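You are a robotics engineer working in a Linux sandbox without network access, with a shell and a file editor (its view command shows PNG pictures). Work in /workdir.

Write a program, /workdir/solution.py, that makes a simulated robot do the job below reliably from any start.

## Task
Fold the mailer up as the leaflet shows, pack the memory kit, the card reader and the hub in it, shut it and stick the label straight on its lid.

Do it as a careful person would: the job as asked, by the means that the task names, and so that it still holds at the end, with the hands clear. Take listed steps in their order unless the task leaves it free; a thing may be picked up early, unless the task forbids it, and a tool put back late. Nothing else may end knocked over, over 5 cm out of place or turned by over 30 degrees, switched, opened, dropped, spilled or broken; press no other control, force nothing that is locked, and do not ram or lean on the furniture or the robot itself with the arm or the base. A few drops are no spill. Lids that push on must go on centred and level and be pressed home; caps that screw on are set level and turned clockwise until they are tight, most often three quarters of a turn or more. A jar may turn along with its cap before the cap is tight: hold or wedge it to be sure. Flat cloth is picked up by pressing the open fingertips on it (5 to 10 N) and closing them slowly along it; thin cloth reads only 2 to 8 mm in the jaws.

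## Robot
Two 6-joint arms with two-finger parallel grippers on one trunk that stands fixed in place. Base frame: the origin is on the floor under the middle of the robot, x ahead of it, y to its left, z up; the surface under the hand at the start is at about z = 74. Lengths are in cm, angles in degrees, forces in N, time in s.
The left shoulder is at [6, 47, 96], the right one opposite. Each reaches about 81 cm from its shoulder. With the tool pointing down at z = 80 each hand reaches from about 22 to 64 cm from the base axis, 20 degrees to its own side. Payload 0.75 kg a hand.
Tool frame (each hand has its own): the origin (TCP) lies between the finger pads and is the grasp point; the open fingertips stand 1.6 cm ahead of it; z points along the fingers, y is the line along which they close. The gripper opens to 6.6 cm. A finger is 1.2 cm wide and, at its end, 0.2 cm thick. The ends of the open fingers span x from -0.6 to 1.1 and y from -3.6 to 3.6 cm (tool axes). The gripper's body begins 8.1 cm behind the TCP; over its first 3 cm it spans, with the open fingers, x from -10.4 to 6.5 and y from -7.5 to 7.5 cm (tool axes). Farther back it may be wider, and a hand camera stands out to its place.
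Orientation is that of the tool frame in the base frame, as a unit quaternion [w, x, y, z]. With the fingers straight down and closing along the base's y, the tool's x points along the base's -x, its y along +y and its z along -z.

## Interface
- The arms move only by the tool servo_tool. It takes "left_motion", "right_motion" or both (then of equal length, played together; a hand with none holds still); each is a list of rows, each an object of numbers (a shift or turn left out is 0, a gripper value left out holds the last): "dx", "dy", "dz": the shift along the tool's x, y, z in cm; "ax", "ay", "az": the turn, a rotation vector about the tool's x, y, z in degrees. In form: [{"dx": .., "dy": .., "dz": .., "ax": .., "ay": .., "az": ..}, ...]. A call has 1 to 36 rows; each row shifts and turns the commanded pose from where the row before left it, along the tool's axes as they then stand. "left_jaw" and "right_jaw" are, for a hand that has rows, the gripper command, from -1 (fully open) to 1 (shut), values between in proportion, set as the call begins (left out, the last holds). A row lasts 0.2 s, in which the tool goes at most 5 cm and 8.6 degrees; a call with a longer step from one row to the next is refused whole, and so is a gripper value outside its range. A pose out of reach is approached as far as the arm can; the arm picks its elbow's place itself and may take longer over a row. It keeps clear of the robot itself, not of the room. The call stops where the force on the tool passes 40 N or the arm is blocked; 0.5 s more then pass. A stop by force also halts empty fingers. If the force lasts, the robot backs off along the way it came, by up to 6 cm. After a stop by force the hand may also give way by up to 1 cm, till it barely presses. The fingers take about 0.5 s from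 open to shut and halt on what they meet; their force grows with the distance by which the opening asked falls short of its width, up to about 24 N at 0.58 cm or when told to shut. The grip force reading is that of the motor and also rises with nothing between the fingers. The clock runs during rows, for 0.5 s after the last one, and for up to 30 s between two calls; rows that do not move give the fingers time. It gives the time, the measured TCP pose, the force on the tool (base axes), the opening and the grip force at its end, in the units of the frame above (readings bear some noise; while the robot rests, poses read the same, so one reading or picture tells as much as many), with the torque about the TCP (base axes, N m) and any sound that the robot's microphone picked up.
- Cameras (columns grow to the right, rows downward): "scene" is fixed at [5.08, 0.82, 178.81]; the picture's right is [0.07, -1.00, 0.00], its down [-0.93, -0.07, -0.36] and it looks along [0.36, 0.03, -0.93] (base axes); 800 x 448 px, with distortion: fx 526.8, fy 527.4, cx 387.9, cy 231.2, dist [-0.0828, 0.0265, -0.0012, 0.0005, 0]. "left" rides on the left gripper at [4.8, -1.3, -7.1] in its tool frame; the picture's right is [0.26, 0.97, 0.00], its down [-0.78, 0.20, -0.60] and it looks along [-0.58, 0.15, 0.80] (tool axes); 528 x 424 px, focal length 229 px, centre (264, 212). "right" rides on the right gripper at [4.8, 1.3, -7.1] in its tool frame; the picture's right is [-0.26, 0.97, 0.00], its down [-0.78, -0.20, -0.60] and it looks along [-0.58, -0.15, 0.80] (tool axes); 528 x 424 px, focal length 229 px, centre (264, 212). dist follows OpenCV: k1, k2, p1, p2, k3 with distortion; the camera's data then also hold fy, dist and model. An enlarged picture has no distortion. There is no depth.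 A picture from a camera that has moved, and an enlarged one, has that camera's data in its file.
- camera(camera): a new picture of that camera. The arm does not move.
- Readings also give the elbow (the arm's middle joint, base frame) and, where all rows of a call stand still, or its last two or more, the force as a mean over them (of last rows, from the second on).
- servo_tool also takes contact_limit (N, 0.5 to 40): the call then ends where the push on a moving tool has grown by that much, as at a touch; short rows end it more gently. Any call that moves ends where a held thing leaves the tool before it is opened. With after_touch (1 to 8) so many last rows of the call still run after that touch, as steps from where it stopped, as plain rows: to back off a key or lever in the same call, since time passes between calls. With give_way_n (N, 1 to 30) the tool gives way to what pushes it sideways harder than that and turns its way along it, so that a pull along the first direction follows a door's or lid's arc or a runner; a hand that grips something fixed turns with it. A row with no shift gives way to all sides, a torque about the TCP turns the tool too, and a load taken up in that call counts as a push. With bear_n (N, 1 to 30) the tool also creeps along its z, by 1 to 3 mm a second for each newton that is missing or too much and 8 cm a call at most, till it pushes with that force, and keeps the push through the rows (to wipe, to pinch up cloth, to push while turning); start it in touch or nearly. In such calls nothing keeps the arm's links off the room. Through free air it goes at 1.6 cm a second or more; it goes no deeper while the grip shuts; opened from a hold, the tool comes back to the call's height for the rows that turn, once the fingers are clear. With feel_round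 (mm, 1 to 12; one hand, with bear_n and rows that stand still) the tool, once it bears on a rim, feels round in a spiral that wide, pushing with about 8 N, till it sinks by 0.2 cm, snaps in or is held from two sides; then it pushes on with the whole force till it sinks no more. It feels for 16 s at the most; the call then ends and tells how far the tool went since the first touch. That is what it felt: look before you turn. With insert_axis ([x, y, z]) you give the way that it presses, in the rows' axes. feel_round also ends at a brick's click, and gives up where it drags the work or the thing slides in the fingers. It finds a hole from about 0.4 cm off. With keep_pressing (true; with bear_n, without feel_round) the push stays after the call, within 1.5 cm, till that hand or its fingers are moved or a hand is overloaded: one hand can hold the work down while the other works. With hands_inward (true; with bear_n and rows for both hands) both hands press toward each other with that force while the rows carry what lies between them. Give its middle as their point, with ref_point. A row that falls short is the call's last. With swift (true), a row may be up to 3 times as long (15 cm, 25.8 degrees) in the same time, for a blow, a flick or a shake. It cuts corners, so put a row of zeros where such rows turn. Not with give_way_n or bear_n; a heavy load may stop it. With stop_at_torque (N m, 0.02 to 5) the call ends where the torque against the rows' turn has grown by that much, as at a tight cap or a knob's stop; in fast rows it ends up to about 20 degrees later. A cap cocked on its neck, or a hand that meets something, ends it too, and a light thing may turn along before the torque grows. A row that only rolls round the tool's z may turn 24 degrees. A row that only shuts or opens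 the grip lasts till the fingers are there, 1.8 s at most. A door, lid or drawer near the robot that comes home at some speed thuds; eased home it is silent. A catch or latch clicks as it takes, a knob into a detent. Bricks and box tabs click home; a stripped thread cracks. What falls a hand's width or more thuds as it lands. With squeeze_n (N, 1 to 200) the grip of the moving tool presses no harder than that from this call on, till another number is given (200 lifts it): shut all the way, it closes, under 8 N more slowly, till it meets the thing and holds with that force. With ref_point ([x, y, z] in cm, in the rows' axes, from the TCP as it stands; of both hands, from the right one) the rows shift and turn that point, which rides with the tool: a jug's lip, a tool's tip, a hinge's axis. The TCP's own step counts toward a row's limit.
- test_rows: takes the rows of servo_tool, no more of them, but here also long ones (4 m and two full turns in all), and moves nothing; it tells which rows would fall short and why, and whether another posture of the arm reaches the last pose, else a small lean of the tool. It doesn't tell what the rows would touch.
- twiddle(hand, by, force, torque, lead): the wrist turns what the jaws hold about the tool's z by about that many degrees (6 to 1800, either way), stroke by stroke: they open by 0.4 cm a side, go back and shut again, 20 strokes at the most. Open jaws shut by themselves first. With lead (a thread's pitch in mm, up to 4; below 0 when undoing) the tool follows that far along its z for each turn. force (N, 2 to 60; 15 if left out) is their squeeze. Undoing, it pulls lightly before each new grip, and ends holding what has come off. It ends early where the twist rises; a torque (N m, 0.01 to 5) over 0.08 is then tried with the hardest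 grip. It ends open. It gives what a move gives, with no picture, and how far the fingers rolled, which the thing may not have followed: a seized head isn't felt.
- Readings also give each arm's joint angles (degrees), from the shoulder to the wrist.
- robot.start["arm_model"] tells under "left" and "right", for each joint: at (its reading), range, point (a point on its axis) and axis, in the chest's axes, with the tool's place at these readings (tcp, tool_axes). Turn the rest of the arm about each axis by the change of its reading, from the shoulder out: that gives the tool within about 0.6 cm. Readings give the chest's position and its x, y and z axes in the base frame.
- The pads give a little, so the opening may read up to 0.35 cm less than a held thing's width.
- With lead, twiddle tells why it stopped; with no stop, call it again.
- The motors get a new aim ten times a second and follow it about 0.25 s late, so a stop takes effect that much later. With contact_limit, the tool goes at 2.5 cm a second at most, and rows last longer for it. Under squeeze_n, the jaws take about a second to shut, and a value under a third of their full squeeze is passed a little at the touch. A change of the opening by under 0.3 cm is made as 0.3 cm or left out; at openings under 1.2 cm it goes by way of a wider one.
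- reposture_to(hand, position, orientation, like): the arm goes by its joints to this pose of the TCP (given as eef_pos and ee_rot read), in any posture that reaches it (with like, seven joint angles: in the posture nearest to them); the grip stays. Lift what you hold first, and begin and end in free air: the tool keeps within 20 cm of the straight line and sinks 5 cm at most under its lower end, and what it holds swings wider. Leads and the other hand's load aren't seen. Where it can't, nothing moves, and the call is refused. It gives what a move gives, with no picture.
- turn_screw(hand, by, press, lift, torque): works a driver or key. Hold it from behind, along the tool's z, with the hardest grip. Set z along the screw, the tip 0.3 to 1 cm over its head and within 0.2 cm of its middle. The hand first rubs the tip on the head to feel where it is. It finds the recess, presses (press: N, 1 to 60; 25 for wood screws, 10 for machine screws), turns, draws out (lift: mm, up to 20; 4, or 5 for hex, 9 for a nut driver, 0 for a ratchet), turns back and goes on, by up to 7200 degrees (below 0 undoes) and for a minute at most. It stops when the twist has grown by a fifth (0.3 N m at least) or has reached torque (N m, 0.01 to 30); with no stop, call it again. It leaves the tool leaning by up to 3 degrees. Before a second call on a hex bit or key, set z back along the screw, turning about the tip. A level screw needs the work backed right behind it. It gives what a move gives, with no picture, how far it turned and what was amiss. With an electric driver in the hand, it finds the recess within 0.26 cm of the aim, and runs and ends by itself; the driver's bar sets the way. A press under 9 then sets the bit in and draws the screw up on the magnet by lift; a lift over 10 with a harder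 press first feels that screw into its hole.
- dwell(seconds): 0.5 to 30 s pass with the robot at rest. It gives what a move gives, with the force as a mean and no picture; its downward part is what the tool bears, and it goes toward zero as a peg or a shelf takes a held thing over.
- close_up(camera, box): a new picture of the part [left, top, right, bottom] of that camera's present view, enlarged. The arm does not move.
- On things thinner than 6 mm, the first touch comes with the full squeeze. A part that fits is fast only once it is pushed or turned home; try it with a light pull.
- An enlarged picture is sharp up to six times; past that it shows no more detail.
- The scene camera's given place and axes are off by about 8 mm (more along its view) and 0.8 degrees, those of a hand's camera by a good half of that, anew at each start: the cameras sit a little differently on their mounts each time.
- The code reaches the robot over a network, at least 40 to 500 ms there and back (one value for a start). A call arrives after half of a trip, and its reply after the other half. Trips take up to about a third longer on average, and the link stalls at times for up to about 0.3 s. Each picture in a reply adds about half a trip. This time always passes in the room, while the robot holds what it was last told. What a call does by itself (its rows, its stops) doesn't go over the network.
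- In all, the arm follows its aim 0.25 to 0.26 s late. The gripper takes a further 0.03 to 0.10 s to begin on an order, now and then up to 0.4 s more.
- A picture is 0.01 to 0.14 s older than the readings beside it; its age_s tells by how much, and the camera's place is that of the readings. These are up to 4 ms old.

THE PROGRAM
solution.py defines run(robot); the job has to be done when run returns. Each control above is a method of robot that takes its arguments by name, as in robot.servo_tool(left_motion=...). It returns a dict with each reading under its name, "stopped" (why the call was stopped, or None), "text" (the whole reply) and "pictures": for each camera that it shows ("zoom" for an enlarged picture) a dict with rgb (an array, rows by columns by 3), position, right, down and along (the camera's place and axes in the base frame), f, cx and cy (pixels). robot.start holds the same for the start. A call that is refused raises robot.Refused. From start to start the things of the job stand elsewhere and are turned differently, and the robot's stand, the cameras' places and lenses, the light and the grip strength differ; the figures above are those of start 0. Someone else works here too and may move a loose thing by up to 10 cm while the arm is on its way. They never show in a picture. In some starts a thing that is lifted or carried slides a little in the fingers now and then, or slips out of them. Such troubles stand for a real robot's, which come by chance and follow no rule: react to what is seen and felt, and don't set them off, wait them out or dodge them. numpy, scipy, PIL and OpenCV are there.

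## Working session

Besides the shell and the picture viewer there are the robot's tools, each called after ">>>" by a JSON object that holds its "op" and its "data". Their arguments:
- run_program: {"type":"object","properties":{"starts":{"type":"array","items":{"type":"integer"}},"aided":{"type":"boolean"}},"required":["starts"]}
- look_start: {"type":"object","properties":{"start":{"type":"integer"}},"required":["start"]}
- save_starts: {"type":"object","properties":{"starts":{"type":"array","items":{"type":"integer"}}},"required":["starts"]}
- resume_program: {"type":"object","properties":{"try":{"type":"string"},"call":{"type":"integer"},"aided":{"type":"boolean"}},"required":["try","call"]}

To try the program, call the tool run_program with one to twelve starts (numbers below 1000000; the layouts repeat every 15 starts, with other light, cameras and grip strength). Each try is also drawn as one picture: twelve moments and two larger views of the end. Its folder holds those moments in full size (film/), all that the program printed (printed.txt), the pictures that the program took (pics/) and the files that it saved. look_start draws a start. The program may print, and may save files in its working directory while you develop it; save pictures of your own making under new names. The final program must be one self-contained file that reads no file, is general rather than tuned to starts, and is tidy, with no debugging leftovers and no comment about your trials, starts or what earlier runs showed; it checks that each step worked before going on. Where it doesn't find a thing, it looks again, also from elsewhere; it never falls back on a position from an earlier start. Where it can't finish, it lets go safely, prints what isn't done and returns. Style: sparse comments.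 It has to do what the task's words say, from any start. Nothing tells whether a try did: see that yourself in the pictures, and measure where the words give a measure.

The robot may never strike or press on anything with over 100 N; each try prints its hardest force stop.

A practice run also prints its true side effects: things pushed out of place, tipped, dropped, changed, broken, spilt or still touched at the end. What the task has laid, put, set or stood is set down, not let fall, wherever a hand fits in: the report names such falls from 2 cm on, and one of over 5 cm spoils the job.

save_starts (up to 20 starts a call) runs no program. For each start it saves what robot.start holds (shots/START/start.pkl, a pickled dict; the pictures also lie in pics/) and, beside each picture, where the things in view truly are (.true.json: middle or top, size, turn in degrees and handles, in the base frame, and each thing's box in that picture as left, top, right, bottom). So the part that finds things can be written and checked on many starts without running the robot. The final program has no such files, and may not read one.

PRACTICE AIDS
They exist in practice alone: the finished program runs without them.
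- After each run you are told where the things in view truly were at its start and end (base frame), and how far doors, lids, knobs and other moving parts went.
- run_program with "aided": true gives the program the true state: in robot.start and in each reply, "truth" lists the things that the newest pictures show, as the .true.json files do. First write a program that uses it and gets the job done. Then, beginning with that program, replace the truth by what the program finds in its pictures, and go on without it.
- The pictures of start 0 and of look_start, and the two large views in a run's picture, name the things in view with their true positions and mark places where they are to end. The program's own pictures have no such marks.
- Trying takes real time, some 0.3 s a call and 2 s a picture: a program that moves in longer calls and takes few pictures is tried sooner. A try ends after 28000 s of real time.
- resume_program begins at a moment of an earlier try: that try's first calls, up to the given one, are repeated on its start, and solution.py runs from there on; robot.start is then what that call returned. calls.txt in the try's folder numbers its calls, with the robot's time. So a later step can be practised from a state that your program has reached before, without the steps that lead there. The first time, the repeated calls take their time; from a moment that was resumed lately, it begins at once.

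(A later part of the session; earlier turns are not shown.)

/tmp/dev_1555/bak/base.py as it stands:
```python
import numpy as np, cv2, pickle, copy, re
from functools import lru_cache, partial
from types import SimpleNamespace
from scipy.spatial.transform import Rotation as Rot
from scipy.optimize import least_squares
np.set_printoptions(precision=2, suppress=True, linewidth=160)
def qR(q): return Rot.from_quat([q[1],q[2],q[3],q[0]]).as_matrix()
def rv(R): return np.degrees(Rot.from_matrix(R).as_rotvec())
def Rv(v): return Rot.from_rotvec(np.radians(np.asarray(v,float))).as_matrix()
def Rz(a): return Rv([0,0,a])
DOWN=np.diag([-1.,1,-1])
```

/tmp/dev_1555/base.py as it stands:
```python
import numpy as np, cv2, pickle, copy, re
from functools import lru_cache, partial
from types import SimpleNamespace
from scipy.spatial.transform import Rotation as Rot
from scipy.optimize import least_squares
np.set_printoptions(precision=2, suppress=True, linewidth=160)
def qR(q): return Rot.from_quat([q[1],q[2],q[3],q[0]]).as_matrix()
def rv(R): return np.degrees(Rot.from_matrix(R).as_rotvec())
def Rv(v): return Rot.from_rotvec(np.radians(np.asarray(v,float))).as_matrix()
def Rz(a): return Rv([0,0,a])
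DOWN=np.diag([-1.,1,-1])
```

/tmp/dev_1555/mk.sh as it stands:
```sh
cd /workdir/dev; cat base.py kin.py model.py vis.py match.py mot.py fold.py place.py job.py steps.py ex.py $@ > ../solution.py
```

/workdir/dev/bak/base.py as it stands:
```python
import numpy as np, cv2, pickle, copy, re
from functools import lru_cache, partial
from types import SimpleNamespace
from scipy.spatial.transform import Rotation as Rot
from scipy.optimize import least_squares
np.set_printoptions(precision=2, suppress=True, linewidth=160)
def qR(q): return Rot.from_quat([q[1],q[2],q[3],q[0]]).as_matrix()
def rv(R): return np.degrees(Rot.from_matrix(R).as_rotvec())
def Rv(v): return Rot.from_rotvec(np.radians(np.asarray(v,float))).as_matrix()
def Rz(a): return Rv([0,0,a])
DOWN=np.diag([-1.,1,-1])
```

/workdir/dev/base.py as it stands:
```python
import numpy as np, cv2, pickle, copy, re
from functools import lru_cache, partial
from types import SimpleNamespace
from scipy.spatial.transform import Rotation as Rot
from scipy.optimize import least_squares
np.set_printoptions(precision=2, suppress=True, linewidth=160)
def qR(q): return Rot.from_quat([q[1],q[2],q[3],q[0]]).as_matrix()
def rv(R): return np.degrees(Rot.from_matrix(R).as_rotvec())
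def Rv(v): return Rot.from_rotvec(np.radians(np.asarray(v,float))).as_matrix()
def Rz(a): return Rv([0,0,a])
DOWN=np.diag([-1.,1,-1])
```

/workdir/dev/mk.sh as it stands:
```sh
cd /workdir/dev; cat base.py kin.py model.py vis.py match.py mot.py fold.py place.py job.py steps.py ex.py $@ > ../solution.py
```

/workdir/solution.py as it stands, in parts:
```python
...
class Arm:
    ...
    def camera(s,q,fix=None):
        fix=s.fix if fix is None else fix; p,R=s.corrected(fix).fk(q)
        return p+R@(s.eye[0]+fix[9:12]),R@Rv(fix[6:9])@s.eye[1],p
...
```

```bash
cd /workdir/dev; cat place.py job.py steps.py main.py
```

```text
PLATFORM=(dict(x=-1,y=0,yaw=0),(20,200),9.3)
PICKING_ROOM=11,15
PLACES=np.array([(x,y) for x in np.arange(31,42.1) for y in np.arange(-16,20.1)]); TURNS=np.arange(-102,-77,4.)
def box_distance(P,box):
    pose,half,top=box; d=np.abs((P[...,:2]-[pose['x'],pose['y']])@Rz(pose['yaw'])[:2,:2])-half
    a,b,c=d[...,0],d[...,1],P[...,2]-top
    return (np.sqrt(np.maximum(a,0)**2+np.maximum(b,0)**2+np.maximum(c,0)**2)+np.minimum(np.maximum(np.maximum(a,b),c),0)).min(-1)
def placed(P,xy,yaw): return P@Rz(yaw).T+np.c_[xy,np.zeros(len(xy))][:,None]
def card_points(st):
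    T=panel_frames(st); frames=[T[n] for n in PANELS]
    return np.array([frames[int(i)][0]@[u,v,.15]+frames[int(i)][1] for i,u,v in MAILER.edges[::2,:3]])
def penalty(margin,yaw): return np.maximum(2.5-margin,0)**2/2+(np.maximum(np.abs(yaw+90)-4,0)/12)**4+np.abs(yaw+90)/200
class Rehearsal(Folder):
    """Goes through a step without the robot, to learn how much room and reach it takes."""
    clicks=property(lambda s:2,lambda s,n:None); picks=False
    def __init__(s,st,step,hands):
        s.st=dict(st); s.hands=hands; s.G=np.eye(3); s.held={}; s.tabs=dict(left=0,right=0); s.now={h:viewpoint(h) for h in HANDS}; s.poses={h:[(*s.now[h],OPEN)] for h in HANDS}
        s.arm={h:SimpleNamespace(tip=np.array([.32,0,1.6]),force=np.zeros(3),width=OPEN) for h in HANDS}; s.card=card_points(st)
        for _ in range(3):
            step.rehearsed(s,*hands)
            if step.move!=step.rehearsed or step.done(s): break
        P=np.vstack([hand_parts(h,w)@R.T+p for h in HANDS for p,R,w in s.poses[h][::2]]); P=P[(P[:,2]<12.5)&(np.hypot(P[:,0]/1.4,P[:,1])>8)]
        s.swept=P[np.unique(np.round(P/.8),axis=0,return_index=True)[1]]
    def at(s,h,real=False): return s.now[h][0]+s.now[h][1]@s.arm[h].tip,s.now[h][1]
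    def play(s,paths,forces,jaw=None,free=False,**kw):
        for h,v in paths.items():
            a=s.arm[h]; a.width=(jaw or {}).get(h,a.width); s.poses[h]+=[(p-R@a.tip,R,a.width) for p,R in v]; s.now[h]=s.poses[h][-1][:2]
    def feel(s,h,p,R): s.land(**{h:(np.r_[p[:2],0],R)})
    def pinch(s,h): return True
    def bear_down(s,h,arc,angle,goal):
        s.path([goal],**{h:arc}); return goal
    def observe(s,*kinds,**expected):
        s.take_views(kinds); s.st.update(expected)
    def hand_view(s,h): return None
    def pack(s,h,o):
        s.picks=True; s.item_path(h,o); s.land(**{h:((0,0,.7),outward(h))})
    def margin(s,job,xy,yaw):
        """The least clearance or spare reach, in cm, with the mailer at each of the places xy."""
        out=[job.card_margin(s.card,xy,yaw)+.8]
        if s.picks: out.append(box_distance(placed(s.card[s.card[:,2]>8],xy,yaw),(job.tray,PICKING_ROOM,30))+1)
        if len(s.swept):
            P=placed(s.swept,xy,yaw); out+=[box_distance(P,PLATFORM)+.7]+[box_distance(P,b) for b in job.obstacles()]
        for h,poses in s.poses.items():
            tcp=placed(np.array([q[0] for q in poses[::2]]),xy,yaw)+[0,0,TABLE]; along=np.array([q[1][:,2] for q in poses[::2]])@Rz(yaw).T
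            out.append(job.arm[h].model.spare(tcp,along).min(-1)+.5)
        return np.min(out,0)
BASE=dict(x=0,y=0,yaw=0)
LABEL_HEIGHT=7.5
FEEDER=np.array([(x,y,z) for x in(-6.5,6.5) for y in(-4.5,10.5) for z in(0,8)])
TRAY_VIEWS=(42,26),(32,38),(46,44)
ROUND=(16,-2,20,5,0,0),(15,-4,14,10,-15,60),(14,-2,11,30,-15,95),(13,4,10.5,30,0,10),(15,9,13,25,10,-45),(17,9,16,5,-5,-70),(17,2,10.5,-5,0,-15),(16,-2,14,20,-10,35)
BY={'left':HANDS,'right':HANDS[::-1]}
def shown(fit,share=.5): return fit['hits']>30 and fit['share']>share
def nearest_turn(yaw,to): return to+(yaw-to+90)%180-90
class Job(Folder):
    def __init__(s,robot):
        super().__init__(robot); s.tray=s.label=None; s.packed=[]; s.labelled=False; s.tried=[]; s.finished=set()
    def look_round(s,poses):
        views={h:[] for h in HANDS}; s.tip(left=0,right=0)
        for u,v,z,lean,tv,roll in poses:
            s.mv(free=True,jaw=dict(left=OPEN,right=OPEN),**{h:((SIDE[h]*u,v,z),outward(h,lean,tv,roll)) for h in HANDS})
            for h in HANDS: views[h].append(s.hand_view(h))
        return views
    def find_blank(s):
        for x,y in((36,4),(40,16),(34,-8)):
            s.frame(dict(x=x,y=y,yaw=-90)); views=sum(s.look_round([(16,0,25,5,0,0)]).values(),[s.scene_view()])
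            for v in views: v.sd=np.repeat(.8,6)
            st,fit=max((MAILER.fit([v],MAILER.search([v],dict(x=37,y=3,yaw=-90),22,60),dict(x=5,y=5,yaw=10),(16,10,6,4,3)) for v in views),key=lambda f:f[1]['hits'])
            if fit['hits']>120: return st
        raise Stuck('the mailer is not to be seen')
    def calibrate(s):
        """Both hands look at the flat blank from all round; that gives its place and the errors of their joints and cameras."""
        st=s.find_blank(); s.frame(dict(x=35,y=st['y']*.6,yaw=-90)); views=s.look_round(ROUND); fingers={}; edges=[]; fixes=[]
        for k,h in enumerate(HANDS):
            a=s.arm[h]; grey=np.percentile([v.im[...,1] for v in views[h]],75,axis=0)
            mount,fingers[h]=fit_mount(views[h][0],grey,a.eye,a.width); fixes.append(np.r_[np.zeros(6),mount,0,0,0])
            for v in views[h]:
                v.pos0,v.R0,v.pivot=a.camera(v.q,fixes[k]); v.sd=np.repeat((4,2),3)
                _,fit=MAILER.fit([v],MAILER.search([v],st,6,9),{},(30,24,16,10,6,4,3))
                if shown(fit,.35) and fit['rms']<1.3: edges.append((k,v,*fit['found'][0][1:]))
        if min(sum(e[0]==k for e in edges) for k in(0,1))<5: return False
        x=np.r_[st['x'],st['y'],st['yaw'],np.ravel(fixes)]; x0=np.r_[x[:3],np.zeros(30)]
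        sd=np.r_[3,3,3,np.tile(np.r_[.7,.7,.7,3,3,3,MOUNT_SD,.3,.3,.3],2)]
        def errors(x):
            for k,v,p,px,n,noise in edges:
                c,R,_=s.arm[HANDS[k]].camera(v.q,x[3+15*k:18+15*k]); yield ((v.pixel((p@Rz(x[2]).T+[x[0],x[1],TABLE]-c)@R)-px)*n).sum(1)/noise/2
        def residual(x): return np.concatenate([(x-x0)/sd,*(2*fingers[h](x[9+15*k:15+15*k]) for k,h in enumerate(HANDS)),*errors(x)])
        x=least_squares(residual,x,loss='soft_l1',x_scale=sd,max_nfev=30).x; s.worst=max(np.abs(e).mean() for e in errors(x))
        if s.worst>2.5: return False
        for k,h in enumerate(HANDS): a=s.arm[h]; a.fix=x[3+15*k:18+15*k].copy(); a.chain=a.corrected(a.fix)
        s.st.update(zip(('x','y','yaw'),x)); s.frame(); scene=s.scene_view(s.c+s.G@[0,7,0],48); scene.sd=np.repeat(.8,6)
        if shown(MAILER.fit([scene],s.st,{},(30,20,12,8,5,3))[1],.25): s.scene_fix=scene.fix; s.scene_sd=.1,.1
        return True
    def overlook(s,h,spots):
        s.tip(**{h:0}); s.frame(BASE); views=[]
        for x,y in spots:
            s.mv(free=True,jaw={h:OPEN},**{h:((x,y,26),ori(180,12))}); views.append(s.hand_view(h,(.5,.2)))
        s.frame(); return views
    def locate(s,slab,views,z,*area):
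        pose,score=slab.locate(views,z,*area)
        pose,fit=slab.fit(views,pose,dict(x=1,y=1,yaw=5),(10,6,4,3))
        return pose if score>.3 and fit['share']>.15 else None
    def find_item(s,name):
        for spots in(TRAY_VIEWS,[(32,56),(32,22),(44,16)],[(34,6),(50,56)]):
            pose=s.locate(ITEMS[name],s.overlook('left',spots),TABLE+.3,(20,70),(-15,68),True)
            if pose: return pose
        raise Stuck(f'the {name} is not to be seen')
    def find_label(s):
        for spot in((30,-32),(38,-40),(36,-22)):
            views=s.overlook('right',[spot]); views.append(s.scene_view()); views[-1].sd+=.2
            pose=s.locate(LABEL,views,TABLE+LABEL_HEIGHT,(24,58),(-52,-14))
            if pose: return {**pose,'yaw':nearest_turn(pose['yaw'],-90)}
        raise Stuck('the label is not to be seen')
    def survey(s):
        views=s.overlook('left',TRAY_VIEWS); s.items={n:s.locate(slab,views,TABLE+.4,(22,68),(10,68),True) for n,slab in ITEMS.items()}
        s.items={n:pose or s.find_item(n) for n,pose in s.items.items()}; s.label=s.find_label()
        x,y=np.median([(p['x'],p['y']) for p in s.items.values()],axis=0)
        s.tray=TRAY.fit(views,dict(x=x,y=y,z=TABLE,yaw=s.items['card reader']['yaw']),dict(x=1,y=1,yaw=3),(16,10,6,4))[0]
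        s.park()
    def obstacles(s):
        x,y=Rz(s.label['yaw'])[:2,1]*4.2
        return [(s.tray,TRAY.half,2),({**s.label,'x':s.label['x']+x,'y':s.label['y']+y},(6,5.9),LABEL_HEIGHT)]
    def card_margin(s,card,xy,yaw): return np.min([box_distance(placed(card,xy,yaw),b) for b in s.obstacles()],0)
    def observe(s,*kinds,**expected):
        views=s.take_views(kinds); views.append(s.scene_view(s.c+s.G@[0,5,3],44))
        for v in views: v.fill(v.hidden,FEEDER@Rz(s.label['yaw']).T+[s.label['x'],s.label['y'],TABLE])
        s.st=s.estimate(views,expected); s.frame()
    def estimate(s,views,expected): return match_folds(views,s.st,expected)
    def drag(s,route):
        """Slides the flat blank, or the packed box, under two fingertips."""
        on_box=(6.8,0,6.65) if s.st['lid']>70 else (8.6,-2.5,6.85)
        spots=np.array([on_box] if s.lid_over() else [(12.5,0,.3),(6.5,8.6,.3),(6.5,-8.6,.3)]); s.tip(left=0,right=0)
        spot={h:min(spots*[sd,1,1],key=lambda p:max(abs((s.c+s.G@p)[0]-36.5),9)) for h,sd in SIDE.items()}
        def touch(st,z=0): return {h:(Rz(st['yaw'])@spot[h]+[st['x'],st['y'],z],Rz(-90)@outward(h,30,4)) for h in HANDS}
        s.frame(BASE); s.mv(free=True,jaw=dict(left=0,right=0),**touch(s.st,8)); s.land(**touch(s.st)); s.press(left=(0,0,-7),right=(0,0,-7))
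        for goal in route:
            d={h:touch(goal)[h][0]-s.at(h)[0] for h in HANDS}
            s.mv(step=.8,force={h:3*d[h]/max(np.linalg.norm(d[h]),1)+[0,0,-7] for h in HANDS},**touch(goal))
        s.press(left=(0,0,0),right=(0,0,0)); s.mv(step=1.5,**touch(route[-1],3))
    def carry(s,route):
        """Slides the mailer by its front wall."""
        h,o=BY['left' if s.st['y']+route[-1]['y']>0 else 'right']; R=outward(h,15); p=on_panel(s.st,'front',SIDE[h]*3.5,-10.3); s.tip(**{h:0})
        s.mv(free=True,jaw={h:4.5},**{h:(p+[0,-1,9],R)}); s.land(**{h:(p,R)})
        if s.pinch(h):
            p=on_panel(dict(front=87),'front',SIDE[h]*3.5,-10.3)
            for goal in route: s.frame(goal); s.mv(step=1,**{h:(p,R),o:viewpoint(o)})
        s.grip(**{h:3.5}); s.mv(free=True,**{h:(p+[0,0,8],R)})
    def route(s,goal):
        """The straight way to the goal, or one with a corner where that keeps the mailer off the tray and the feeder."""
        card=card_points(s.st); a,b=(np.array([p['x'],p['y']]) for p in(s.st,goal)); vias=np.vstack([(a+b)/2,PLACES]); yaws=[s.st['yaw'],(s.st['yaw']+goal['yaw'])/2,goal['yaw']]
        clear=np.min([s.card_margin(card,p+(vias-p)*t,yaw+(yaws[1]-yaw)*t) for p,yaw in((a,yaws[0]),(b,yaws[2])) for t in(.33,.67,1)],0)
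        x,y=vias[np.argmax(np.minimum(clear,.5)-.05*(np.linalg.norm(vias-a,axis=1)+np.linalg.norm(vias-b,axis=1)))]
        return [dict(x=x,y=y,yaw=yaws[1]),goal]
    def plan(s):
        """For each step and place of the mailer, what it costs to do that step there and the later ones after it."""
        st=dict.fromkeys(HINGES,0.); later=np.zeros((len(TURNS),len(PLACES))); s.ways={}; s.costs={}
        for step in STEPS: s.ways[step.name]=[Rehearsal(st,step,hands) for hands in step.hands]; st=s.ways[step.name][0].st
        for step in reversed(STEPS):
            cost=later+[penalty(np.max([w.margin(s,PLACES,yaw) for w in s.ways[step.name]],0),yaw) for yaw in TURNS]
            s.costs[step.name]=cost,later; later=np.minimum(cost,cost.min()+step.move_cost)
    def position(s,step):
        """Moves the mailer if the step needs that, and tells which hand is to work and which to hold."""
        cost,later=s.costs[step.name]; ajar=s.lid_over() and s.st['lid']<=70
        for attempt in range(4):
            xy=np.array([[s.st['x'],s.st['y']]]); yaw=s.st['yaw']; far=np.linalg.norm(PLACES-xy,axis=1); turn=np.abs(TURNS-yaw)
            margin,hands=max((w.margin(s,xy,yaw)[0],w.hands) for w in s.ways[step.name])
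            if attempt==3 or penalty(margin,yaw)+later[turn.argmin(),far.argmin()]<cost.min()+(step.move_cost+3*ajar)*(1+attempt**2): return hands
            i,j=np.unravel_index(np.argmin(cost+.005*far),cost.shape); goal=dict(x=PLACES[j,0],y=PLACES[j,1],yaw=TURNS[i])
            s.park(); standing=s.st['front']>50
            (s.carry if standing and not s.lid_over() else s.drag)(s.route(goal))
            s.st.update(goal); s.frame(); s.observe('side',**dict(front=86) if standing and s.st['outerL']<78 else {})
    def sight_item(s,name,h):
        """Brings the open hand over the item, looking at it on the way down; returns the hand's orientation."""
        slab=ITEMS[name]; R=ori(0)
        for _ in range(4):
            pose={**s.items[name],'yaw':nearest_turn(s.items[name]['yaw'],150)}
            for back,height in((6,14),(2,5.5)):
                s.frame(pose); s.mv(free=True,jaw={h:OPEN},**{h:((back,0,height),R)}); view=s.hand_view(h,(.1,.05))
                pose,fit=slab.fit([view],pose,dict(x=1.5,y=1.5,yaw=6,z=.15),(20,12,8,5,3))
                if not shown(fit,.35): break
            else:
                s.items[name]=pose; s.frame(pose); return R
            s.items[name]=s.find_item(name)
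        raise Stuck(f'the {name} does not stay in sight')
    def pick(s,name,h):
        s.tip(**{h:0}); R=s.sight_item(name,h); p=np.array([0,0,s.items[name]['z']-TABLE+.4]); width=2*ITEMS[name].half[1]
        s.mv(step=1,free=True,**{h:(p+[0,0,2],R)}); s.mv(step=.4,**{h:(p,R)})
        if s.lag(h)[2]<.6: s.mv(rows=8,jaw={h:0},kw=dict(squeeze_n=10),**{h:(p,R)})
        s.carrying=-.7<s.arm[h].width-width<.3
        if not s.carrying: s.grip(**{h:OPEN})
        s.mv(step=1,**{h:(p+[0,0,4],R)}); return s.holds(name,h)
    def holds(s,name,h):
        s.carrying=s.carrying and s.arm[h].width>2*ITEMS[name].half[1]-1; return s.carrying
    def in_hand(s,name,h):
        """Where the middle of the held item's foot lies from the fingertips; small differences from the grasp are noise."""
        p,R=s.at(h,True); c=s.c+s.G@p; x=s.G@R[:,0]; pose=dict(x=c[0],y=c[1],z=c[2]-.4,yaw=np.degrees(np.arctan2(x[1],x[0])))
        pose,fit=ITEMS[name].fit([s.hand_view(h,(.1,.05))],pose,dict(x=1,y=1,z=.2,yaw=2,pitch=4),(20,12,8,5,3))
        slid=s.G.T@([pose[k] for k in'xyz']-c)+[0,0,.4]
        return slid*shown(fit,.3)*ramp(np.abs(slid),.4,1.2)-[0,0,.4]
    def set_down(s,h,p,R):
        s.mv(step=.4,**{h:(p+[0,0,.4],R)})
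        for z in(0,-.3,-.6,-.9):
            s.mv(step=.15,force={h:(0,0,-2)},**{h:(p+[0,0,z],R)})
            if s.lag(h)[2]>.15: break
        p=s.at(h,True)[0]; s.mv(force={h:(0,0,0)},**{h:(p,R)}); s.carrying=False
        # opened any wider, the fingers would wedge between the box's walls
        s.mv(rows=5,jaw={h:s.arm[h].width+.7},kw=dict(squeeze_n=200),**{h:(p,R)}); s.mv(step=.5,**{h:(p+[0,0,2],R)})
        s.grip(**{h:3.5}); s.mv(step=1.5,**{h:((*p[:2],9),R)})
    def lower_in(s,name,h,spot):
        """Lowers the held item to just over its spot in the box; where it meets something, it is lifted and sighted anew."""
        R=outward(h)
        for _ in range(3):
            p=spot-s.in_hand(name,h); above=(*p[:2],9),R; s.mv(step=1.5,**{h:[above,(p+[0,0,1],R)]})
            if not s.holds(name,h): return
            if s.lag(h)[2]<.8: return s.set_down(h,p,R)
            s.mv(step=1.5,**{h:above})
        s.put_back(h); raise Stuck(f'the {name} does not go into the box')
    def put_back(s,h):
        R=outward(h); s.mv(step=1.5,**{h:[((0,-3.3,9),R),((SIDE[h]*20,-4,9),R)]}); s.set_down(h,np.array([SIDE[h]*20,-4,.4]),R)
    def pack(s,h,o,name):
        spot=np.array([.1,0,.3+1.6*len(s.packed)]); R=outward(h); s.park()
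        if s.pick(name,h):
            s.frame(); u,v,_=s.at(h)[0]; s.mv(step=2,**{h:[((min(u,-23),v,6),None),((-22,-4,6),R)]})
            if s.holds(name,h): s.item_path(h,o)
            if s.holds(name,h): s.lower_in(name,h,spot)
        s.carrying=False; s.frame(); p=s.at(h)[0]
        s.mv(free=True,kw=dict(squeeze_n=200),**{h:[((*p[:2],11),None),((min(p[0],-2),-3,13),R)]})
        s.items[name]=pose=s.look_in_box(name,h,spot[2]) or s.find_item(name)
        if box_distance(np.array([[pose['x'],pose['y'],0]]),(s.st,(7,4),7))<0: s.packed.append(name)
        s.observe('side')
    def look_in_box(s,name,h,z):
        x,y=s.c[:2]; views=[]
        for p,R in((-2,-1,13),outward(h,-5)),((-6,-2,13),outward(h,15)):
            s.mv(free=True,jaw={h:OPEN},**{h:(p,R)}); views.append(s.hand_view(h))
            if pose:=s.locate(ITEMS[name],views,TABLE+z,(x-4,x+4),(y-5,y+5)): return pose
    def pick_label(s,h):
        s.label=s.find_label(); s.frame(s.label); s.tip(**{h:0}); R=LABEL_TOOL; p=LABEL_GRIP+[0,0,LABEL_HEIGHT]; back=R[:,2]*[1,1,0]
        s.mv(free=True,jaw={h:2.6},**{h:[((0,-3,20),across(h,20)),(p-back*3+[0,0,8],R),(p-back*4.5+[0,-1,0],R)]})
        s.mv(step=.5,**{h:(p,R)}); s.grip(**{h:1.3}); s.grip(**{h:0}); s.carrying=True
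        s.mv(step=.4,**{h:[(p+[0,v,z],R) for v,z in((0,1),(.5,3),(1,5),(1,8))]}); s.frame()
    def sight_label(s,views,height,pitch):
        """The label's place over the lid and its turn from straight, if it shows there."""
        c=s.c+s.G@(LABEL_SPOT+[0,0,height]); guess=dict(x=c[0],y=c[1],z=c[2],yaw=s.st['yaw'],pitch=pitch)
        pose,fit=LABEL.fit(views,guess,dict(x=1,y=1,z=.5,yaw=6,pitch=8,roll=5),(30,20,12,8,5,3))
        if shown(fit,.4): return s.G.T@([pose[k] for k in'xyz']-s.c),pose['yaw']-s.st['yaw']
    def stick_label(s,h,o):
        s.pick_label(h); p=LABEL_SPOT+LABEL_GRIP; R=LABEL_TOOL
        s.mv(free=True,step=2,**{h:(p+[0,0,5.5],R),o:((-2,0,17),outward(o,15))})
        centre,turn=s.sight_label([s.hand_view(o)],4.8,-25) or (LABEL_SPOT,0)
        s.lay_label(h,o,LABEL_SPOT+Rz(-turn)@((p-centre)*[1,1,0]),Rz(-turn)@R)
        s.observe('side'); s.labelled=bool(s.sight_label(s.take_views(['front','side']),0,0))
    def work(s):
        if not any(s.calibrate() for _ in range(3)): raise Stuck('the hands do not see the mailer well enough')
        s.survey(); s.plan(); s.observe('side')
        s.carry_on()
    def lid_over(s): return len(s.packed)==len(ITEMS) and s.st['lid']>0
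    def undone(s):
        """The steps still to do, with those that have come undone."""
        covered={k.name for k in STEPS[:-2] if k.name in s.finished and s.lid_over()}
        s.finished=covered|{k.name for k in STEPS if (k.kept if k.name in s.finished else k.done)(s) and k.name in s.tried}
        return [k for k in STEPS if k.name not in s.finished]
    def carry_on(s):
        while todo:=s.undone():
            step=todo[0]; s.tried.append(step.name)
            if s.tried.count(step.name)>step.tries: raise Stuck(f'{step.name} did not work')
            step.move(s,*s.position(step))
        s.park()
    def let_go(s):
        """Sets down what a hand still holds and takes both hands away."""
        s.frame()
        if s.carrying and len(s.packed)<len(ITEMS): s.put_back('left')
        s.carrying=False; s.held.clear(); s.press(left=(0,0,0),right=(0,0,0))
        s.mv(rows=4,jaw={h:min(a.width+2,OPEN) for h,a in s.arm.items()},kw=dict(squeeze_n=200),**{h:s.at(h,True) for h in HANDS})
        s.mv(free=True,step=1.5,**{h:((*s.at(h)[0][:2],20),None) for h in HANDS})
class Step:
    """A move, the hands that may make it, and tests of whether it has worked and whether that still holds later on."""
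    def __init__(s,name,move,hands,done,kept=None,tries=5,rehearsed=None,move_cost=.5):
        s.name=name; s.move=move; s.hands=hands; s.done=done; s.kept=kept or done; s.tries=tries; s.rehearsed=rehearsed or move; s.move_cost=move_cost
def beyond(**limits): return lambda job:any(job.st[k]>v for k,v in limits.items())
def ear_step(h,wall):
    ear='ear'+letter(wall)+letter(h)
    return Step(f'folding the {h} {wall} ear in',partial(Folder.fold_ear,wall=wall),[BY[h]],beyond(**{ear:70}),beyond(**{ear:50,'outer'+letter(h):22}),6)
def side_step(h):
    up=beyond(**{'outer'+letter(h):78})
    return Step(f'locking the {h} side wall',Folder.side_wall,[BY[h]],lambda job:up(job) and job.tabs[h]>1,up,9)
def wing_step(h):
    wing='wing'+letter(h)
    return Step(f'folding the {h} wing',Folder.fold_wing,[BY[h]],beyond(**{wing:78}),beyond(**{wing:60}))
def pack_step(name):
    return Step(f'packing the {name}',partial(Job.pack,name=name),[BY['left']],lambda job:name in job.packed,tries=6,rehearsed=Rehearsal.pack)
STEPS=[Step('raising the front wall',Folder.front_wall,[BY['left']],lambda job:job.st['front']>(80.5 if job.overfolds<3 else 70),beyond(front=35),9),
       Step('raising the back wall',Folder.back_wall,list(BY.values()),beyond(back=70),beyond(back=35),8),
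       *[ear_step(h,wall) for h in HANDS for wall in('front','back')],
       Step('squaring the walls',Folder.square_walls,[BY['right']],lambda job:True,lambda job:job.st['outerL']>78 or min(job.st['front'],job.st['back'])>80,12),
       side_step('left'),side_step('right'),wing_step('right'),wing_step('left'),
       Step('folding the flap',Folder.fold_flap,[BY['left']],beyond(flap=50),beyond(flap=30)),
       *map(pack_step,ITEMS),
       Step('shutting the lid',Folder.shut,[BY['left']],lambda job:job.pressed and job.st['lid']>78,beyond(lid=72),11),
       Step('sticking the label on',Job.stick_label,[BY['right']],lambda job:job.labelled,tries=3,rehearsed=Folder.lay_label,move_cost=3)]
def run(robot):
    job=Job(robot)
    try: job.work()
    except Exception as trouble:
        print(f'Stopped: {trouble}.'); print('Not done:',', '.join(step.name for step in job.undone()))
        try: job.let_go()
        except robot.Refused as refusal: print(f'The hands could not be taken away: {refusal}')
```

```bash
cd /workdir/dev; cat ex.py; cat s.sh q.sh w.sh
```

```text
import glob,sys,traceback
ORACLE=False; RESUME=None; UNTIL=None; WATCH=(); MORE=None; EVERY=6; ZOOM=None; PEEK=()
_lf=open('log.txt','w'); _df=open('data.pkl','wb')
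def log(*a): print(*a,file=_lf); _lf.flush()
def dump(*a): pickle.dump(a,_df); _df.flush()
SHORT={'front wall':'front','back wall':'back','lid':'lid','tuck flap':'flap'}
for _s,_n in(('left','L'),('right','R')):
    SHORT.update({_s+' outer wall':'outer'+_n,_s+' wall top':'top'+_n,_s+' inner wall':'inner'+_n,_s+' front ear':'earF'+_n,_s+' back ear':'earB'+_n,_s+' lid wing':'wing'+_n})
def caller(skip=('play','mv','_mv','path','press','grip','land','f','hand_view','scene_view','fit','take_views','unhold')):
    f=sys._getframe(1)
    while f.f_code.co_name in skip or f.f_code.co_name[0]=='<': f=f.f_back
    return f.f_code.co_name
class Proxy:
    def __init__(s,robot): s.robot=robot; s.start=robot.start; s.n=0; s.truth=[]; s.Refused=robot.Refused; s.ang=dict.fromkeys(HINGES,0.); s.seen=set(); s.things={}
    def __getattr__(s,name):
        def f(**k):
            r=getattr(s.robot,name)(**k); s.n+=1
            if r.get('pictures'):
                s.truth=r.get('truth') or []; new={SHORT[t['name'][7:]]:t['now'] for t in s.truth if 'now' in t and t['name'][7:] in SHORT}; s.ang.update(new); s.seen|=set(new)
                s.things.update({t['name']:t for t in s.truth if 'now' not in t}); s.seen|={t['name'] for t in s.truth}
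            if name=='servo_tool' or 'heard' in r['text']:
                extra=[re.sub(r'\(the readings are from.*','',l) for l in r['text'].split('\n') if not re.match(r'(time|left_|right_|chest|left joints|right joints|truth|stops so far)',l)]
                if extra: log('  !!',s.n,caller(),' '.join(extra)[:170])
            return r
        return f
def fmt(d): return ' '.join('%s=%.*f'%(k,1 if k in('x','y','z','yaw') else 0,v) for k,v in d.items())
def brief(t): return t and (*t['centre'],t['yaw'],t['tilt'])
_fit=Shape.fit
def _slab_fit(s,views,st,*a):
    out=_fit(s,views,st,*a); name={id(v):k for k,v in{**ITEMS,'label':LABEL,'order tray':TRAY}.items()}[id(s)]
    log('   fit',caller(('_slab_fit',)),name,fmt(out[0]),'%d %.2f'%(out[1]['hits'],out[1]['share']),'true',brief(JOB.robot.things.get(name)))
    dump('slab',name,caller(('_slab_fit',)),[v.n for v in views],st,JOB.robot.things.get(name)); return out
Slab.fit=_slab_fit
class Dev(Job):
    last={}
    def keep(s,v):
        v.n=s.robot.n; dump('view',v.n,caller(('keep','hand_view','scene_view')),{**v.pic,'rgb':cv2.imencode('.png',v.pic['rgb'])[1]},v.pos0,v.R0,v.pivot,v.fix.copy(),v.sd,getattr(v,'q',None)); return v
    def hand_view(s,h,*a,**k): v=Job.hand_view(s,h,*a,**k); v.hand=h; v.pic['cam']=h; return s.keep(v)
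    def scene_view(s,*a,**k): return s.keep(Job.scene_view(s,*a,**k))
    def observe(s,*kinds,**expected): s.robot.seen=set(); s.why=caller(('observe',)); Job.observe(s,*kinds,**expected)
    def estimate(s,views,expected):
        P=s.robot; st=Job.estimate(s,views,expected); m=P.things.get('mailer')
        if not m: log(' ',s.why,fmt({k:v for k,v in st.items() if k in expected or k not in HINGES})); dump('obs',s.why,[v.n for v in views],dict(s.st),expected,None,None); return st
        for n in expected:
            c=s.c+s.G@on_panel(st,n,*np.mean(PANELS[n][3],0))
            if n not in P.seen and n[:3]!='top': Job.scene_view(s,c,9)
            for h in HANDS:
                if n not in P.seen and n[:3]!='top' and h not in s.held:
                    v=[v for v in views if getattr(v,'hand',0)==h][-1]; x,y=v.project(c)
                    if 0<x<528 and 0<y<424: x=int(np.clip(x,45,483)); y=int(np.clip(y,36,388)); P.close_up(camera=h,box=[x-45,y-36,x+45,y+36])
        if 'mailer' not in P.seen: Job.scene_view(s,s.c,14)
        m=P.things['mailer']; true={**P.ang,'x':m['centre'][0],'y':m['centre'][1],'yaw':m['yaw']}
        dump('obs',s.why,[v.n for v in views],dict(s.st),expected,true,set(P.seen))
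        log(' ',s.why,'t%d'%s.r['time'],brief(m),'d(%.1f %.1f %.1f)'%tuple(st[k]-true[k] for k in('x','y','yaw')),
            *[('%s=%.0f%s'%(k,true[k],'(%.0f)'%st[k] if abs(st[k]-true[k])>3 else '') if k in P.seen else '%s=(%.0f)'%(k,st[k])) for k in HINGES if k in expected or abs(true[k]-s.last.get(k,0))>3 or k in P.seen and abs(st[k]-true[k])>8 or abs(st[k]-s.st[k])>10])
        s.last=true
        if ORACLE:
            st.update({k:true[k] for k in HINGES if k in P.seen})
            if max(abs(st['x']-true['x']),abs(st['y']-true['y']),abs(st['yaw']-true['yaw'])/4)>.6: st.update({k:true[k] for k in('x','y','yaw')})
        return st
    def calibrate(s):
        ok=Job.calibrate(s); log('calibrate',ok,fmt({k:s.st[k] for k in('x','y','yaw')}),brief(s.robot.things.get('mailer')),s.scene_fix); dump('cal',{h:a.fix for h,a in s.arm.items()}); return ok
    def set_down(s,h,p,R): w=s.arm[h].width; Job.set_down(s,h,p,R); log('   set_down %.2f'%w)
    def step_aside(s,o): log('   aside',s.lag('left').round(1)); return Job.step_aside(s,o)
    def bear_down(s,*a):
        r=Job.bear_down(s,*a); log('   bear %.0f'%r,s.at(a[0],True)[0].round(1),s.lag(a[0]).round(1),np.round(s.r[a[0]+'_force']))
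        if 'bear' in WATCH: s.peek('bear')
        return r
    def seat(s,h,*a,**k): log('   seat',h,'other width %.2f'%s.arm[BY[h][1]].width,'lag',s.lag(BY[h][1])); return Job.seat(s,h,*a,**k)
    def grip(s,**j):
        r=Job.grip(s,**j)
        for h,w in j.items():
            if w==0: log('   grip',caller(('grip','pinch')),'%.2f'%s.arm[h].width,s.lag(h).round(1))
        return r
    def feel(s,h,p,R):
        z=s.arm[h].fix[14]; Job.feel(s,h,p,R); log('   feel %s %.2f'%(h,z-s.arm[h].fix[14]))
    def route(s,goal): r=Job.route(s,goal); log('   move',fmt(r[0]),'>',fmt(goal)); return r
    def position(s,step):
        i=STEPS.index(step)
        if UNTIL is not None and i>=UNTIL: raise Stuck('until')
        s.count=getattr(s,'count',0)+1
        if MORE and s.count>s.first+(MORE(s) if callable(MORE) else MORE): raise Stuck('more')
        s.save('%d'%s.count); log('== %d [%d] %s call %d t%d'%(s.count,i,step.name,s.robot.n,s.r['time']))
        return Job.position(s,step)
    def save(s,tag):
        d={k:v for k,v in s.__dict__.items() if k not in('robot','arm','r','ways','costs')}; d['tried']=s.tried[:-1]
        arms={h:{k:(v.__dict__ if isinstance(v,Chain) else v) for k,v in a.__dict__.items()} for h,a in s.arm.items()}
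        dump('state',tag,d,arms,{k:getattr(s.robot,k) for k in('n','ang','things')},{k:v for k,v in s.r.items() if k!='pictures'},0)
    def peek(s,tag,size=30):
        s.robot.seen=set(); P=s.robot; c,size=ZOOM(s,tag) if ZOOM else ([0,2,4],size)
        for h in PEEK or ('scene',): Job.scene_view(s,s.c+s.G@c,size) if h=='scene' else Job.hand_view(s,h)
        log('    .',tag,brief(P.things.get('mailer')),*['%s=%.0f'%(k,P.ang[k]) for k in HINGES if abs(P.ang[k]-s.last.get(k,0))>2],'|',*[h[0]+str(s.at(h,True)[0].round(1))+str(s.lag(h).round(1))+str((s.G.T@s.r[h+'_force']).round().astype(int)) for h in HANDS]); s.last=dict(P.ang)
    def path(s,A,jaw=None,**fn):
        who=caller(('path',))
        if who not in WATCH: return Job.path(s,A,jaw,**fn)
        for part in np.array_split(A,max(1,len(A)//EVERY)):
            stop=Job.path(s,part,jaw,**fn); s.peek('%s %.0f'%(who,part[-1]))
            if stop: return stop
def records(path):
    f=open(path,'rb')
    while True:
        try: yield pickle.load(f)
        except EOFError: return
def begin(robot):
    global JOB
    robot=Proxy(robot)
    if not RESUME: JOB=Dev(robot); return JOB
    S=robot.start; far=lambda x:abs(x[5]['time']-S['time'])/20+sum(np.abs(np.subtract(x[5][h+'_joint angles'],S[h+'_joint angles'])).sum() for h in HANDS)
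    x=min(({0:n,**dict(enumerate(x[1:],1))} for n in RESUME for x in records(glob.glob('/workdir/runs/%s*/data.pkl'%n)[0]) if x[0]=='state'),key=far); log('resume',x[0],x[1],'%.1f'%far(x))
    _,_,d,arms,p,r,i=x.values()
    JOB=j=Dev.__new__(Dev); j.__dict__=d; robot.__dict__.update(p); j.robot=robot; j.r=r; j.arm={}; j.count=j.first=d.get('count',1)-1
    for h,a in arms.items():
        j.arm[h]=A=Arm.__new__(Arm); A.__dict__=a
        for k in('model','chain'): c=Chain.__new__(Chain); c.__dict__=a[k]; a[k]=c
    return j
def run(robot):
    j=begin(robot)
    try:
        if RESUME: j.plan(); j.carry_on()
        else: j.work()
        log('DONE t%d'%j.r['time'])
    except Stuck as e: log('STUCK',e)
    except Exception: log('ERROR',traceback.format_exc())
def _mv(s,*a,**k):
    r=Job.mv(s,*a,**k); who=caller(('mv','_mv','press','grip','land'))
    if 'mv:'+who in WATCH: s.peek(who)
    return r
Dev.mv=_mv
# s.sh run: step sequences and endings
for d in $(ls -d /workdir/runs/$1*); do echo "$(basename $d | cut -c10-): $(grep -E '^==' $d/log.txt | sed -E 's/== [0-9]+ \[([0-9]+)\].*/\1/' | tr '\n' ' ') $(grep -E 'DONE|STUCK|ERROR' $d/log.txt | cut -c1-80)"; done
# q.sh run regex [width]: compact log
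for d in $(ls -d /workdir/runs/$1*); do echo "## $(basename $d)"; grep -E "${2:-.}" $d/log.txt | sed -E 's/, 74\.[12]//; s/, 0\) /) /; s/; the commanded pose.*//; s/ stopped in row [0-9]+//; s/\.0\)/)/' | cut -c1-${3:-170}; done
sh /workdir/dev/q.sh $1 '.' 220 | sed -E 's/ r\[.*//; s/\| l/| /; s/  +/ /g; s/\([0-9.]+, [-0-9.]+, (-[0-9]+)\)/(\1)/'
```

```bash
cd /workdir; ls runs | grep 106; ls runs/106_start153*; ls runs/106_start153*/film runs/106_start153*/pics | head -60; sed -n 460,520p runs/106_start153*/calls.txt | cut -c1-200
```

```text
106_start151
106_start153
106_start154
106_start155
106_start156
106_start157
106_start158
106_start159
106_start160
106_start161
106_start162
106_start163
calls.txt
data.pkl
film
film.png
log.txt
pics
printed.txt
solution.py
runs/106_start153/film:
00_0s.png
01_42s.png
02_123s.png
03_193s.png
04_306s.png
05_482s.png
06_735s.png
07_906s.png
08_1118s.png
09_1381s.png
10_1886s.png
11_2189s.png

runs/106_start153/pics:
000_left.json
000_left.png
000_right.json
000_right.png
000_scene.json
000_scene.png
002_left.json
002_left.png
003_right.json
003_right.png
005_scene.json
005_scene.png
007_left.json
007_left.png
009_right.json
009_right.png
011_left.json
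011_left.png
012_right.json
012_right.png
015_left.json
015_left.png
016_right.json
016_right.png
019_left.json
019_left.png
020_right.json
020_right.png
022_left.json
022_left.png
023_right.json
023_right.png
026_left.json
026_left.png
027_right.json
027_right.png
030_left.json
030_left.png
031_right.json
031_right.png
033_left.json
033_left.png
034_right.json
034_right.png
036_zoom.json
460 924.0 s servo_tool
461 926.1 s servo_tool
462 927.5 s servo_tool
463 929.1 s servo_tool
464 929.5 s camera
465 930.2 s close_up
466 933.3 s close_up
467 934.0 s close_up
468 936.0 s servo_tool
469 937.3 s servo_tool
470 941.8 s servo_tool
471 944.0 s servo_tool
472 945.3 s servo_tool
473 946.9 s servo_tool
474 948.4 s servo_tool
475 950.1 s servo_tool
476 952.8 s servo_tool
477 954.5 s servo_tool
478 962.7 s servo_tool
479 965.4 s servo_tool
480 968.0 s servo_tool
481 970.5 s servo_tool
482 972.5 s servo_tool
483 974.0 s servo_tool
484 975.6 s servo_tool
485 977.4 s servo_tool
486 978.8 s servo_tool
487 980.3 s servo_tool
488 981.9 s servo_tool
489 983.7 s servo_tool
490 985.5 s servo_tool
491 987.3 s servo_tool
492 989.1 s servo_tool
493 990.9 s servo_tool
494 993.8 s servo_tool
495 996.0 s servo_tool
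496 999.3 s servo_tool
497 1001.1 s servo_tool
498 1002.9 s servo_tool
499 1004.7 s servo_tool
500 1006.8 s servo_tool
501 1011.4 s servo_tool
502 1012.9 s servo_tool
503 1014.5 s servo_tool
504 1016.2 s servo_tool
505 1018.0 s servo_tool
506 1019.3 s servo_tool
507 1021.0 s servo_tool
508 1022.4 s servo_tool
509 1023.7 s servo_tool
510 1026.1 s servo_tool
511 1030.4 s servo_tool
512 1030.8 s camera
513 1031.5 s camera
514 1036.1 s servo_tool
515 1036.5 s camera
516 1037.2 s camera
517 1037.9 s close_up
518 1044.8 s servo_tool
519 1046.9 s servo_tool
520 1048.5 s servo_tool
```

```bash
cd /workdir/dev; cat > cfg.py <<'E'
ORACLE=False; RESUME=['106_start153']; MORE=1; WATCH=('roll_side','mv:roll_side'); EVERY=5; PEEK=('scene','right')
E
sh mk.sh cfg.py
```

```text
(no output)
```

>>> {"op": "resume_program", "data": {"try": "runs/106_start153", "call": 467, "aided": true}}

```text
start 153: the program ran to its end; ended at 1080 s after 105 calls; force stops 0; side effects: none; picture: runs/107_start153/film.png
truly, at the start (base frame, cm): mailer middle [35.4, 11.3, 74.1], turned -87.0 degrees; memory kit middle [45.4, 42.0, 75.2], turned 82.0 degrees; mailer inside top [35.8, 11.3, 74.3], turned -87.0 degrees; card reader middle [52.9, 40.9, 75.2], turned 82.0 degrees; hub middle [60.5, 39.9, 75.2], turned 82.0 degrees; label middle [32.9, -32.3, 81.5], turned -95.0 degrees; mailer left inner wall middle [34.5, 31.0, 74.1], turned to 0.0 degrees (shut 90.0, open 0.0); mailer left wall top middle [34.6, 27.5, 74.1], turned to 0.0 degrees (shut 90.0, open 0.0); mailer right front ear middle [27.4, -0.4, 74.1], turned to -0.0 degrees (shut 90.0, open 0.0); mailer left outer wall middle [34.8, 23.9, 74.1], turned to -0.0 degrees (shut 90.0, open 0.0);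 mailer left front ear middle [26.3, 22.3, 74.1], turned to -0.0 degrees (shut 90.0, open 0.0); mailer right outer wall middle [35.9, -1.3, 74.1], turned to -0.0 degrees (shut 90.0, open 0.0); mailer right wall top middle [36.1, -4.8, 74.1], turned to 0.0 degrees (shut 90.0, open 0.0); mailer right inner wall middle [36.2, -8.4, 74.1], turned to 0.0 degrees (shut 90.0, open 0.0); mailer front wall middle [26.7, 10.9, 74.1], turned to 0.0 degrees (shut 90.0, open 0.0); mailer left back ear middle [43.3, 23.1, 74.1], turned to 0.0 degrees (shut 90.0, open 0.0)
truly, at the end (base frame, cm): mailer middle [31.4, 9.9, 74.2], turned -90.0 degrees; memory kit middle [45.4, 42.0, 75.2], turned 82.0 degrees; mailer inside top [31.8, 9.9, 74.3], turned -90.0 degrees; hub middle [60.5, 39.9, 75.2], turned 82.0 degrees; label middle [32.9, -32.3, 81.5], turned -95.0 degrees; mailer left wall top middle [31.3, 18.9, 80.6], turned to 94.9 degrees (shut 90.0, open 0.0); mailer right wall top middle [31.5, 0.9, 80.7], turned to 82.6 degrees (shut 90.0, open 0.0); mailer left lid wing middle [39.7, 20.6, 84.9], turned to -0.4 degrees (shut 90.0, open 0.0); mailer right lid wing middle [39.9, -0.6, 84.9], turned to 0.0 degrees (shut 90.0, open 0.0); mailer left outer wall middle [31.3, 19.3, 77.4], turned to 89.6 degrees (shut 90.0, open 0.0); mailer right outer wall middle [31.5, 0.5, 77.4], turned to 89.6 degrees (shut 90.0, open 0.0); mailer left front ear middle [28.3, 18.9, 77.2], turned to 89.5 degrees (shut 90.0, open 0.0); mailer right front ear middle [28.5, 0.9, 77.2], turned to 89.6 degrees (shut 90.0, open 0.0); mailer left inner wall middle [31.3, 18.6, 77.4], turned to 85.3 degrees (shut 90.0, open 0.0); mailer right inner wall middle [31.5, 1.3, 77.5], turned to 96.7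 degrees (shut 90.0, open 0.0); mailer left back ear middle [34.3, 18.9, 77.2], turned to 89.5 degrees (shut 90.0, open 0.0)
truly, parts that move: mailer left inner wall turns from 90 (shut) to 0 (open) degrees: 0 at the start, 0 to 105.2 on the way, 85.3 at the end; mailer left wall top turns from 90 (shut) to 0 (open) degrees: 0 at the start, 0 to 97.5 on the way, 94.9 at the end; mailer right front ear turns from 90 (shut) to 0 (open) degrees: -0 at the start, -17.6 to 172 on the way, 89.6 at the end; mailer left outer wall turns from 90 (shut) to 0 (open) degrees: -0 at the start, -0 to 90.5 on the way, 89.6 at the end; mailer left front ear turns from 90 (shut) to 0 (open) degrees: -0 at the start, -17.6 to 169.6 on the way, 89.5 at the end; mailer right outer wall turns from 90 (shut) to 0 (open) degrees: -0 at the start, -0 to 90.5 on the way, 89.6 at the end; mailer right wall top turns from 90 (shut) to 0 (open) degrees: 0 at the start, 0 to 97.8 on the way, 82.6 at the end; mailer right inner wall turns from 90 (shut) to 0 (open) degrees: 0 at the start, 0 to 106.4 on the way, 96.7 at the end
```

```bash
cd /workdir/dev; sh w.sh 107_start153; ls ../runs/107_start153/pics | grep png | tr '\n' ' '
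```

```text
## 107_start153
resume 106_start153 16 0.9
== 16 [8] locking the right side wall call 467 t929
 seat left other width 6.56 lag [ 0.04 -0.19 0.23]
 . roll_side (-90) outerR=33 topL=95 innerL=86 | [-8.1 0.5 7.1][0.2 0.5 0.1][ 1 -2 17]
 . roll_side (-90) | [-8.1 0.5 7.1][0.2 0.5 0.1][ 0 -1 16]
 . roll_side 76 (-90) outerR=50 | [-8.1 0.5 7.1][0.2 0.5 0.1][ 0 -3 16]
 . roll_side 91 (-90) outerR=62 | [-8.1 0.5 7.1][0.2 0.5 0.1][ 0 -1 17]
 . roll_side 105 (-90) outerR=74 | [-8.1 0.5 7.1][0.2 0.5 0.1][ 0 -3 18]
 . roll_side 120 (-90) outerR=86 | [-8.1 0.5 7.1][0.2 0.5 0.1][ 0 -3 17]
 . roll_side 135 (-90) outerR=90 topR=12 innerR=33 | [-8.1 0.5 7.1][0.2 0.5 0. ][ 0 -1 18]
 . roll_side 149 (-90) topR=30 innerR=37 earBR=93 | [-8.1 0.5 7.1][0.2 0.5 0. ][ 1 -2 17]
 . roll_side 164 (-90) topR=51 earBR=90 | [-8.1 0.5 7.1][0.2 0.5 0. ][ 0 -1 18]
 . roll_side 181 (-90) outerR=86 topR=78 earFR=103 | [-8.1 0.6 7.1][0.2 0.6 0. ][ 0 -1 16]
 . roll_side 200 (-90) outerR=89 earFR=110 | [-8.1 0.6 7.1][0.2 0.6 0. ][ 0 -2 16]
 . roll_side 220 (-90) topR=98 innerR=47 earFR=93 | [-8.1 0.6 7.1][0.2 0.6 0. ][ 0 -1 15]
 . roll_side 235 (-90) innerR=57 earFR=90 | [-8.1 0.6 7.1][0.2 0.6 0. ][-1 -2 18]
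 . roll_side 244 (-90) innerR=60 | [-8.1 0.6 7.1][0.2 0.6 0. ][ 0 -2 16]
 . roll_side 252 (-90) innerR=63 | [-8.1 0.6 7.1][0.2 0.6 0. ][ 0 -2 17]
 . roll_side 261 (-90) topR=91 innerR=73 | [-8.1 0.6 7.1][0.2 0.6 0. ][ 1 -1 16]
 . roll_side 270 (-90) topR=84 innerR=84 | [-8.1 0.6 7.1][0.2 0.6 0. ][ 0 -2 17]
 . roll_side (-90) | [-8.1 0.5 7.1][0.2 0.5 0. ][ 0 -1 16]
 grip roll_side 1.73 [-0.6 -0.3 0.8]
 . roll_side (-90) topR=69 innerR=106 | [-8.1 0.5 7.1][0.2 0.5 0.1][ 0 -2 16]
 . roll_side (-89) topR=79 innerR=101 | [-8.1 0.5 7.1][0.2 0.5 0. ][ 2 -2 16]
 . roll_side (-89) | [-8. 0.5 7.1][0.3 0.5 0.1][ 1 -2 16]
 !! 539 roll_side heard: click, click
 . roll_side (-89) topR=82 innerR=98 | [-8. 0.5 7.1][0.3 0.5 0. ][ 2 -1 15]
 . roll_side (-89) | [-8. 0.5 7.1][0.3 0.5 0. ][ 1 -1 17]
 . roll_side (-89) | [-8. 0.5 7.1][0.3 0.5 0. ][ 2 -2 16]
 . roll_side (-89) | [-8. 0.5 7.1][0.3 0.5 0. ][ 2 -2 16]
 . roll_side (-90) | [-8.2 0.4 16.2][0.1 0.4 0.2][ 0 -1 -5]
 roll_side t1066 (-90) d(0.1 0.0 0.7) front=(90) back=(91) outerR=90 topR=83(76) innerR=97(92) earFR=90 earBR=(85) topL=95
STUCK more
523_zoom.png 534_zoom.png 535_right.png 537_zoom.png 538_right.png 540_zoom.png 541_right.png 543_zoom.png 544_right.png 546_zoom.png 547_right.png 549_zoom.png 550_right.png 552_zoom.png 553_right.png 555_zoom.png 556_right.png 558_zoom.png 559_right.png 561_zoom.png 562_right.png 564_zoom.png 565_right.png 567_zoom.png 568_right.png 571_zoom.png 572_right.png 574_zoom.png 575_right.png 577_zoom.png 578_right.png 580_zoom.png 581_right.png 583_zoom.png 584_right.png 586_zoom.png 587_right.png 589_zoom.png 590_right.png 592_zoom.png 593_right.png 595_zoom.png 596_right.png 598_zoom.png 599_right.png 601_zoom.png 602_right.png 604_zoom.png 605_right.png 607_zoom.png 608_right.png 612_zoom.png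 613_right.png 616_left.png 617_right.png 620_left.png 621_right.png 622_zoom.png 623_zoom.png 624_zoom.png 625_zoom.png 626_zoom.png 627_zoom.png 628_zoom.png 629_zoom.png 630_zoom.png 631_zoom.png 
```

```bash
cd /workdir/dev; cat > pk.py <<'E'
def run(robot):
    f=open('log.txt','w')
    for cam,box in(('scene',[270,200,470,312]),('left',None),('right',None)):
        r=robot.close_up(camera=cam,box=box) if box else robot.camera(camera=cam)
        print([(t['name'][7:],round(t['now'])) for t in r.get('truth',[]) if 'now' in t],file=f)
    print(r['text'],file=f)
E
cp pk.py ../solution.py
```

```text
(no output)
```

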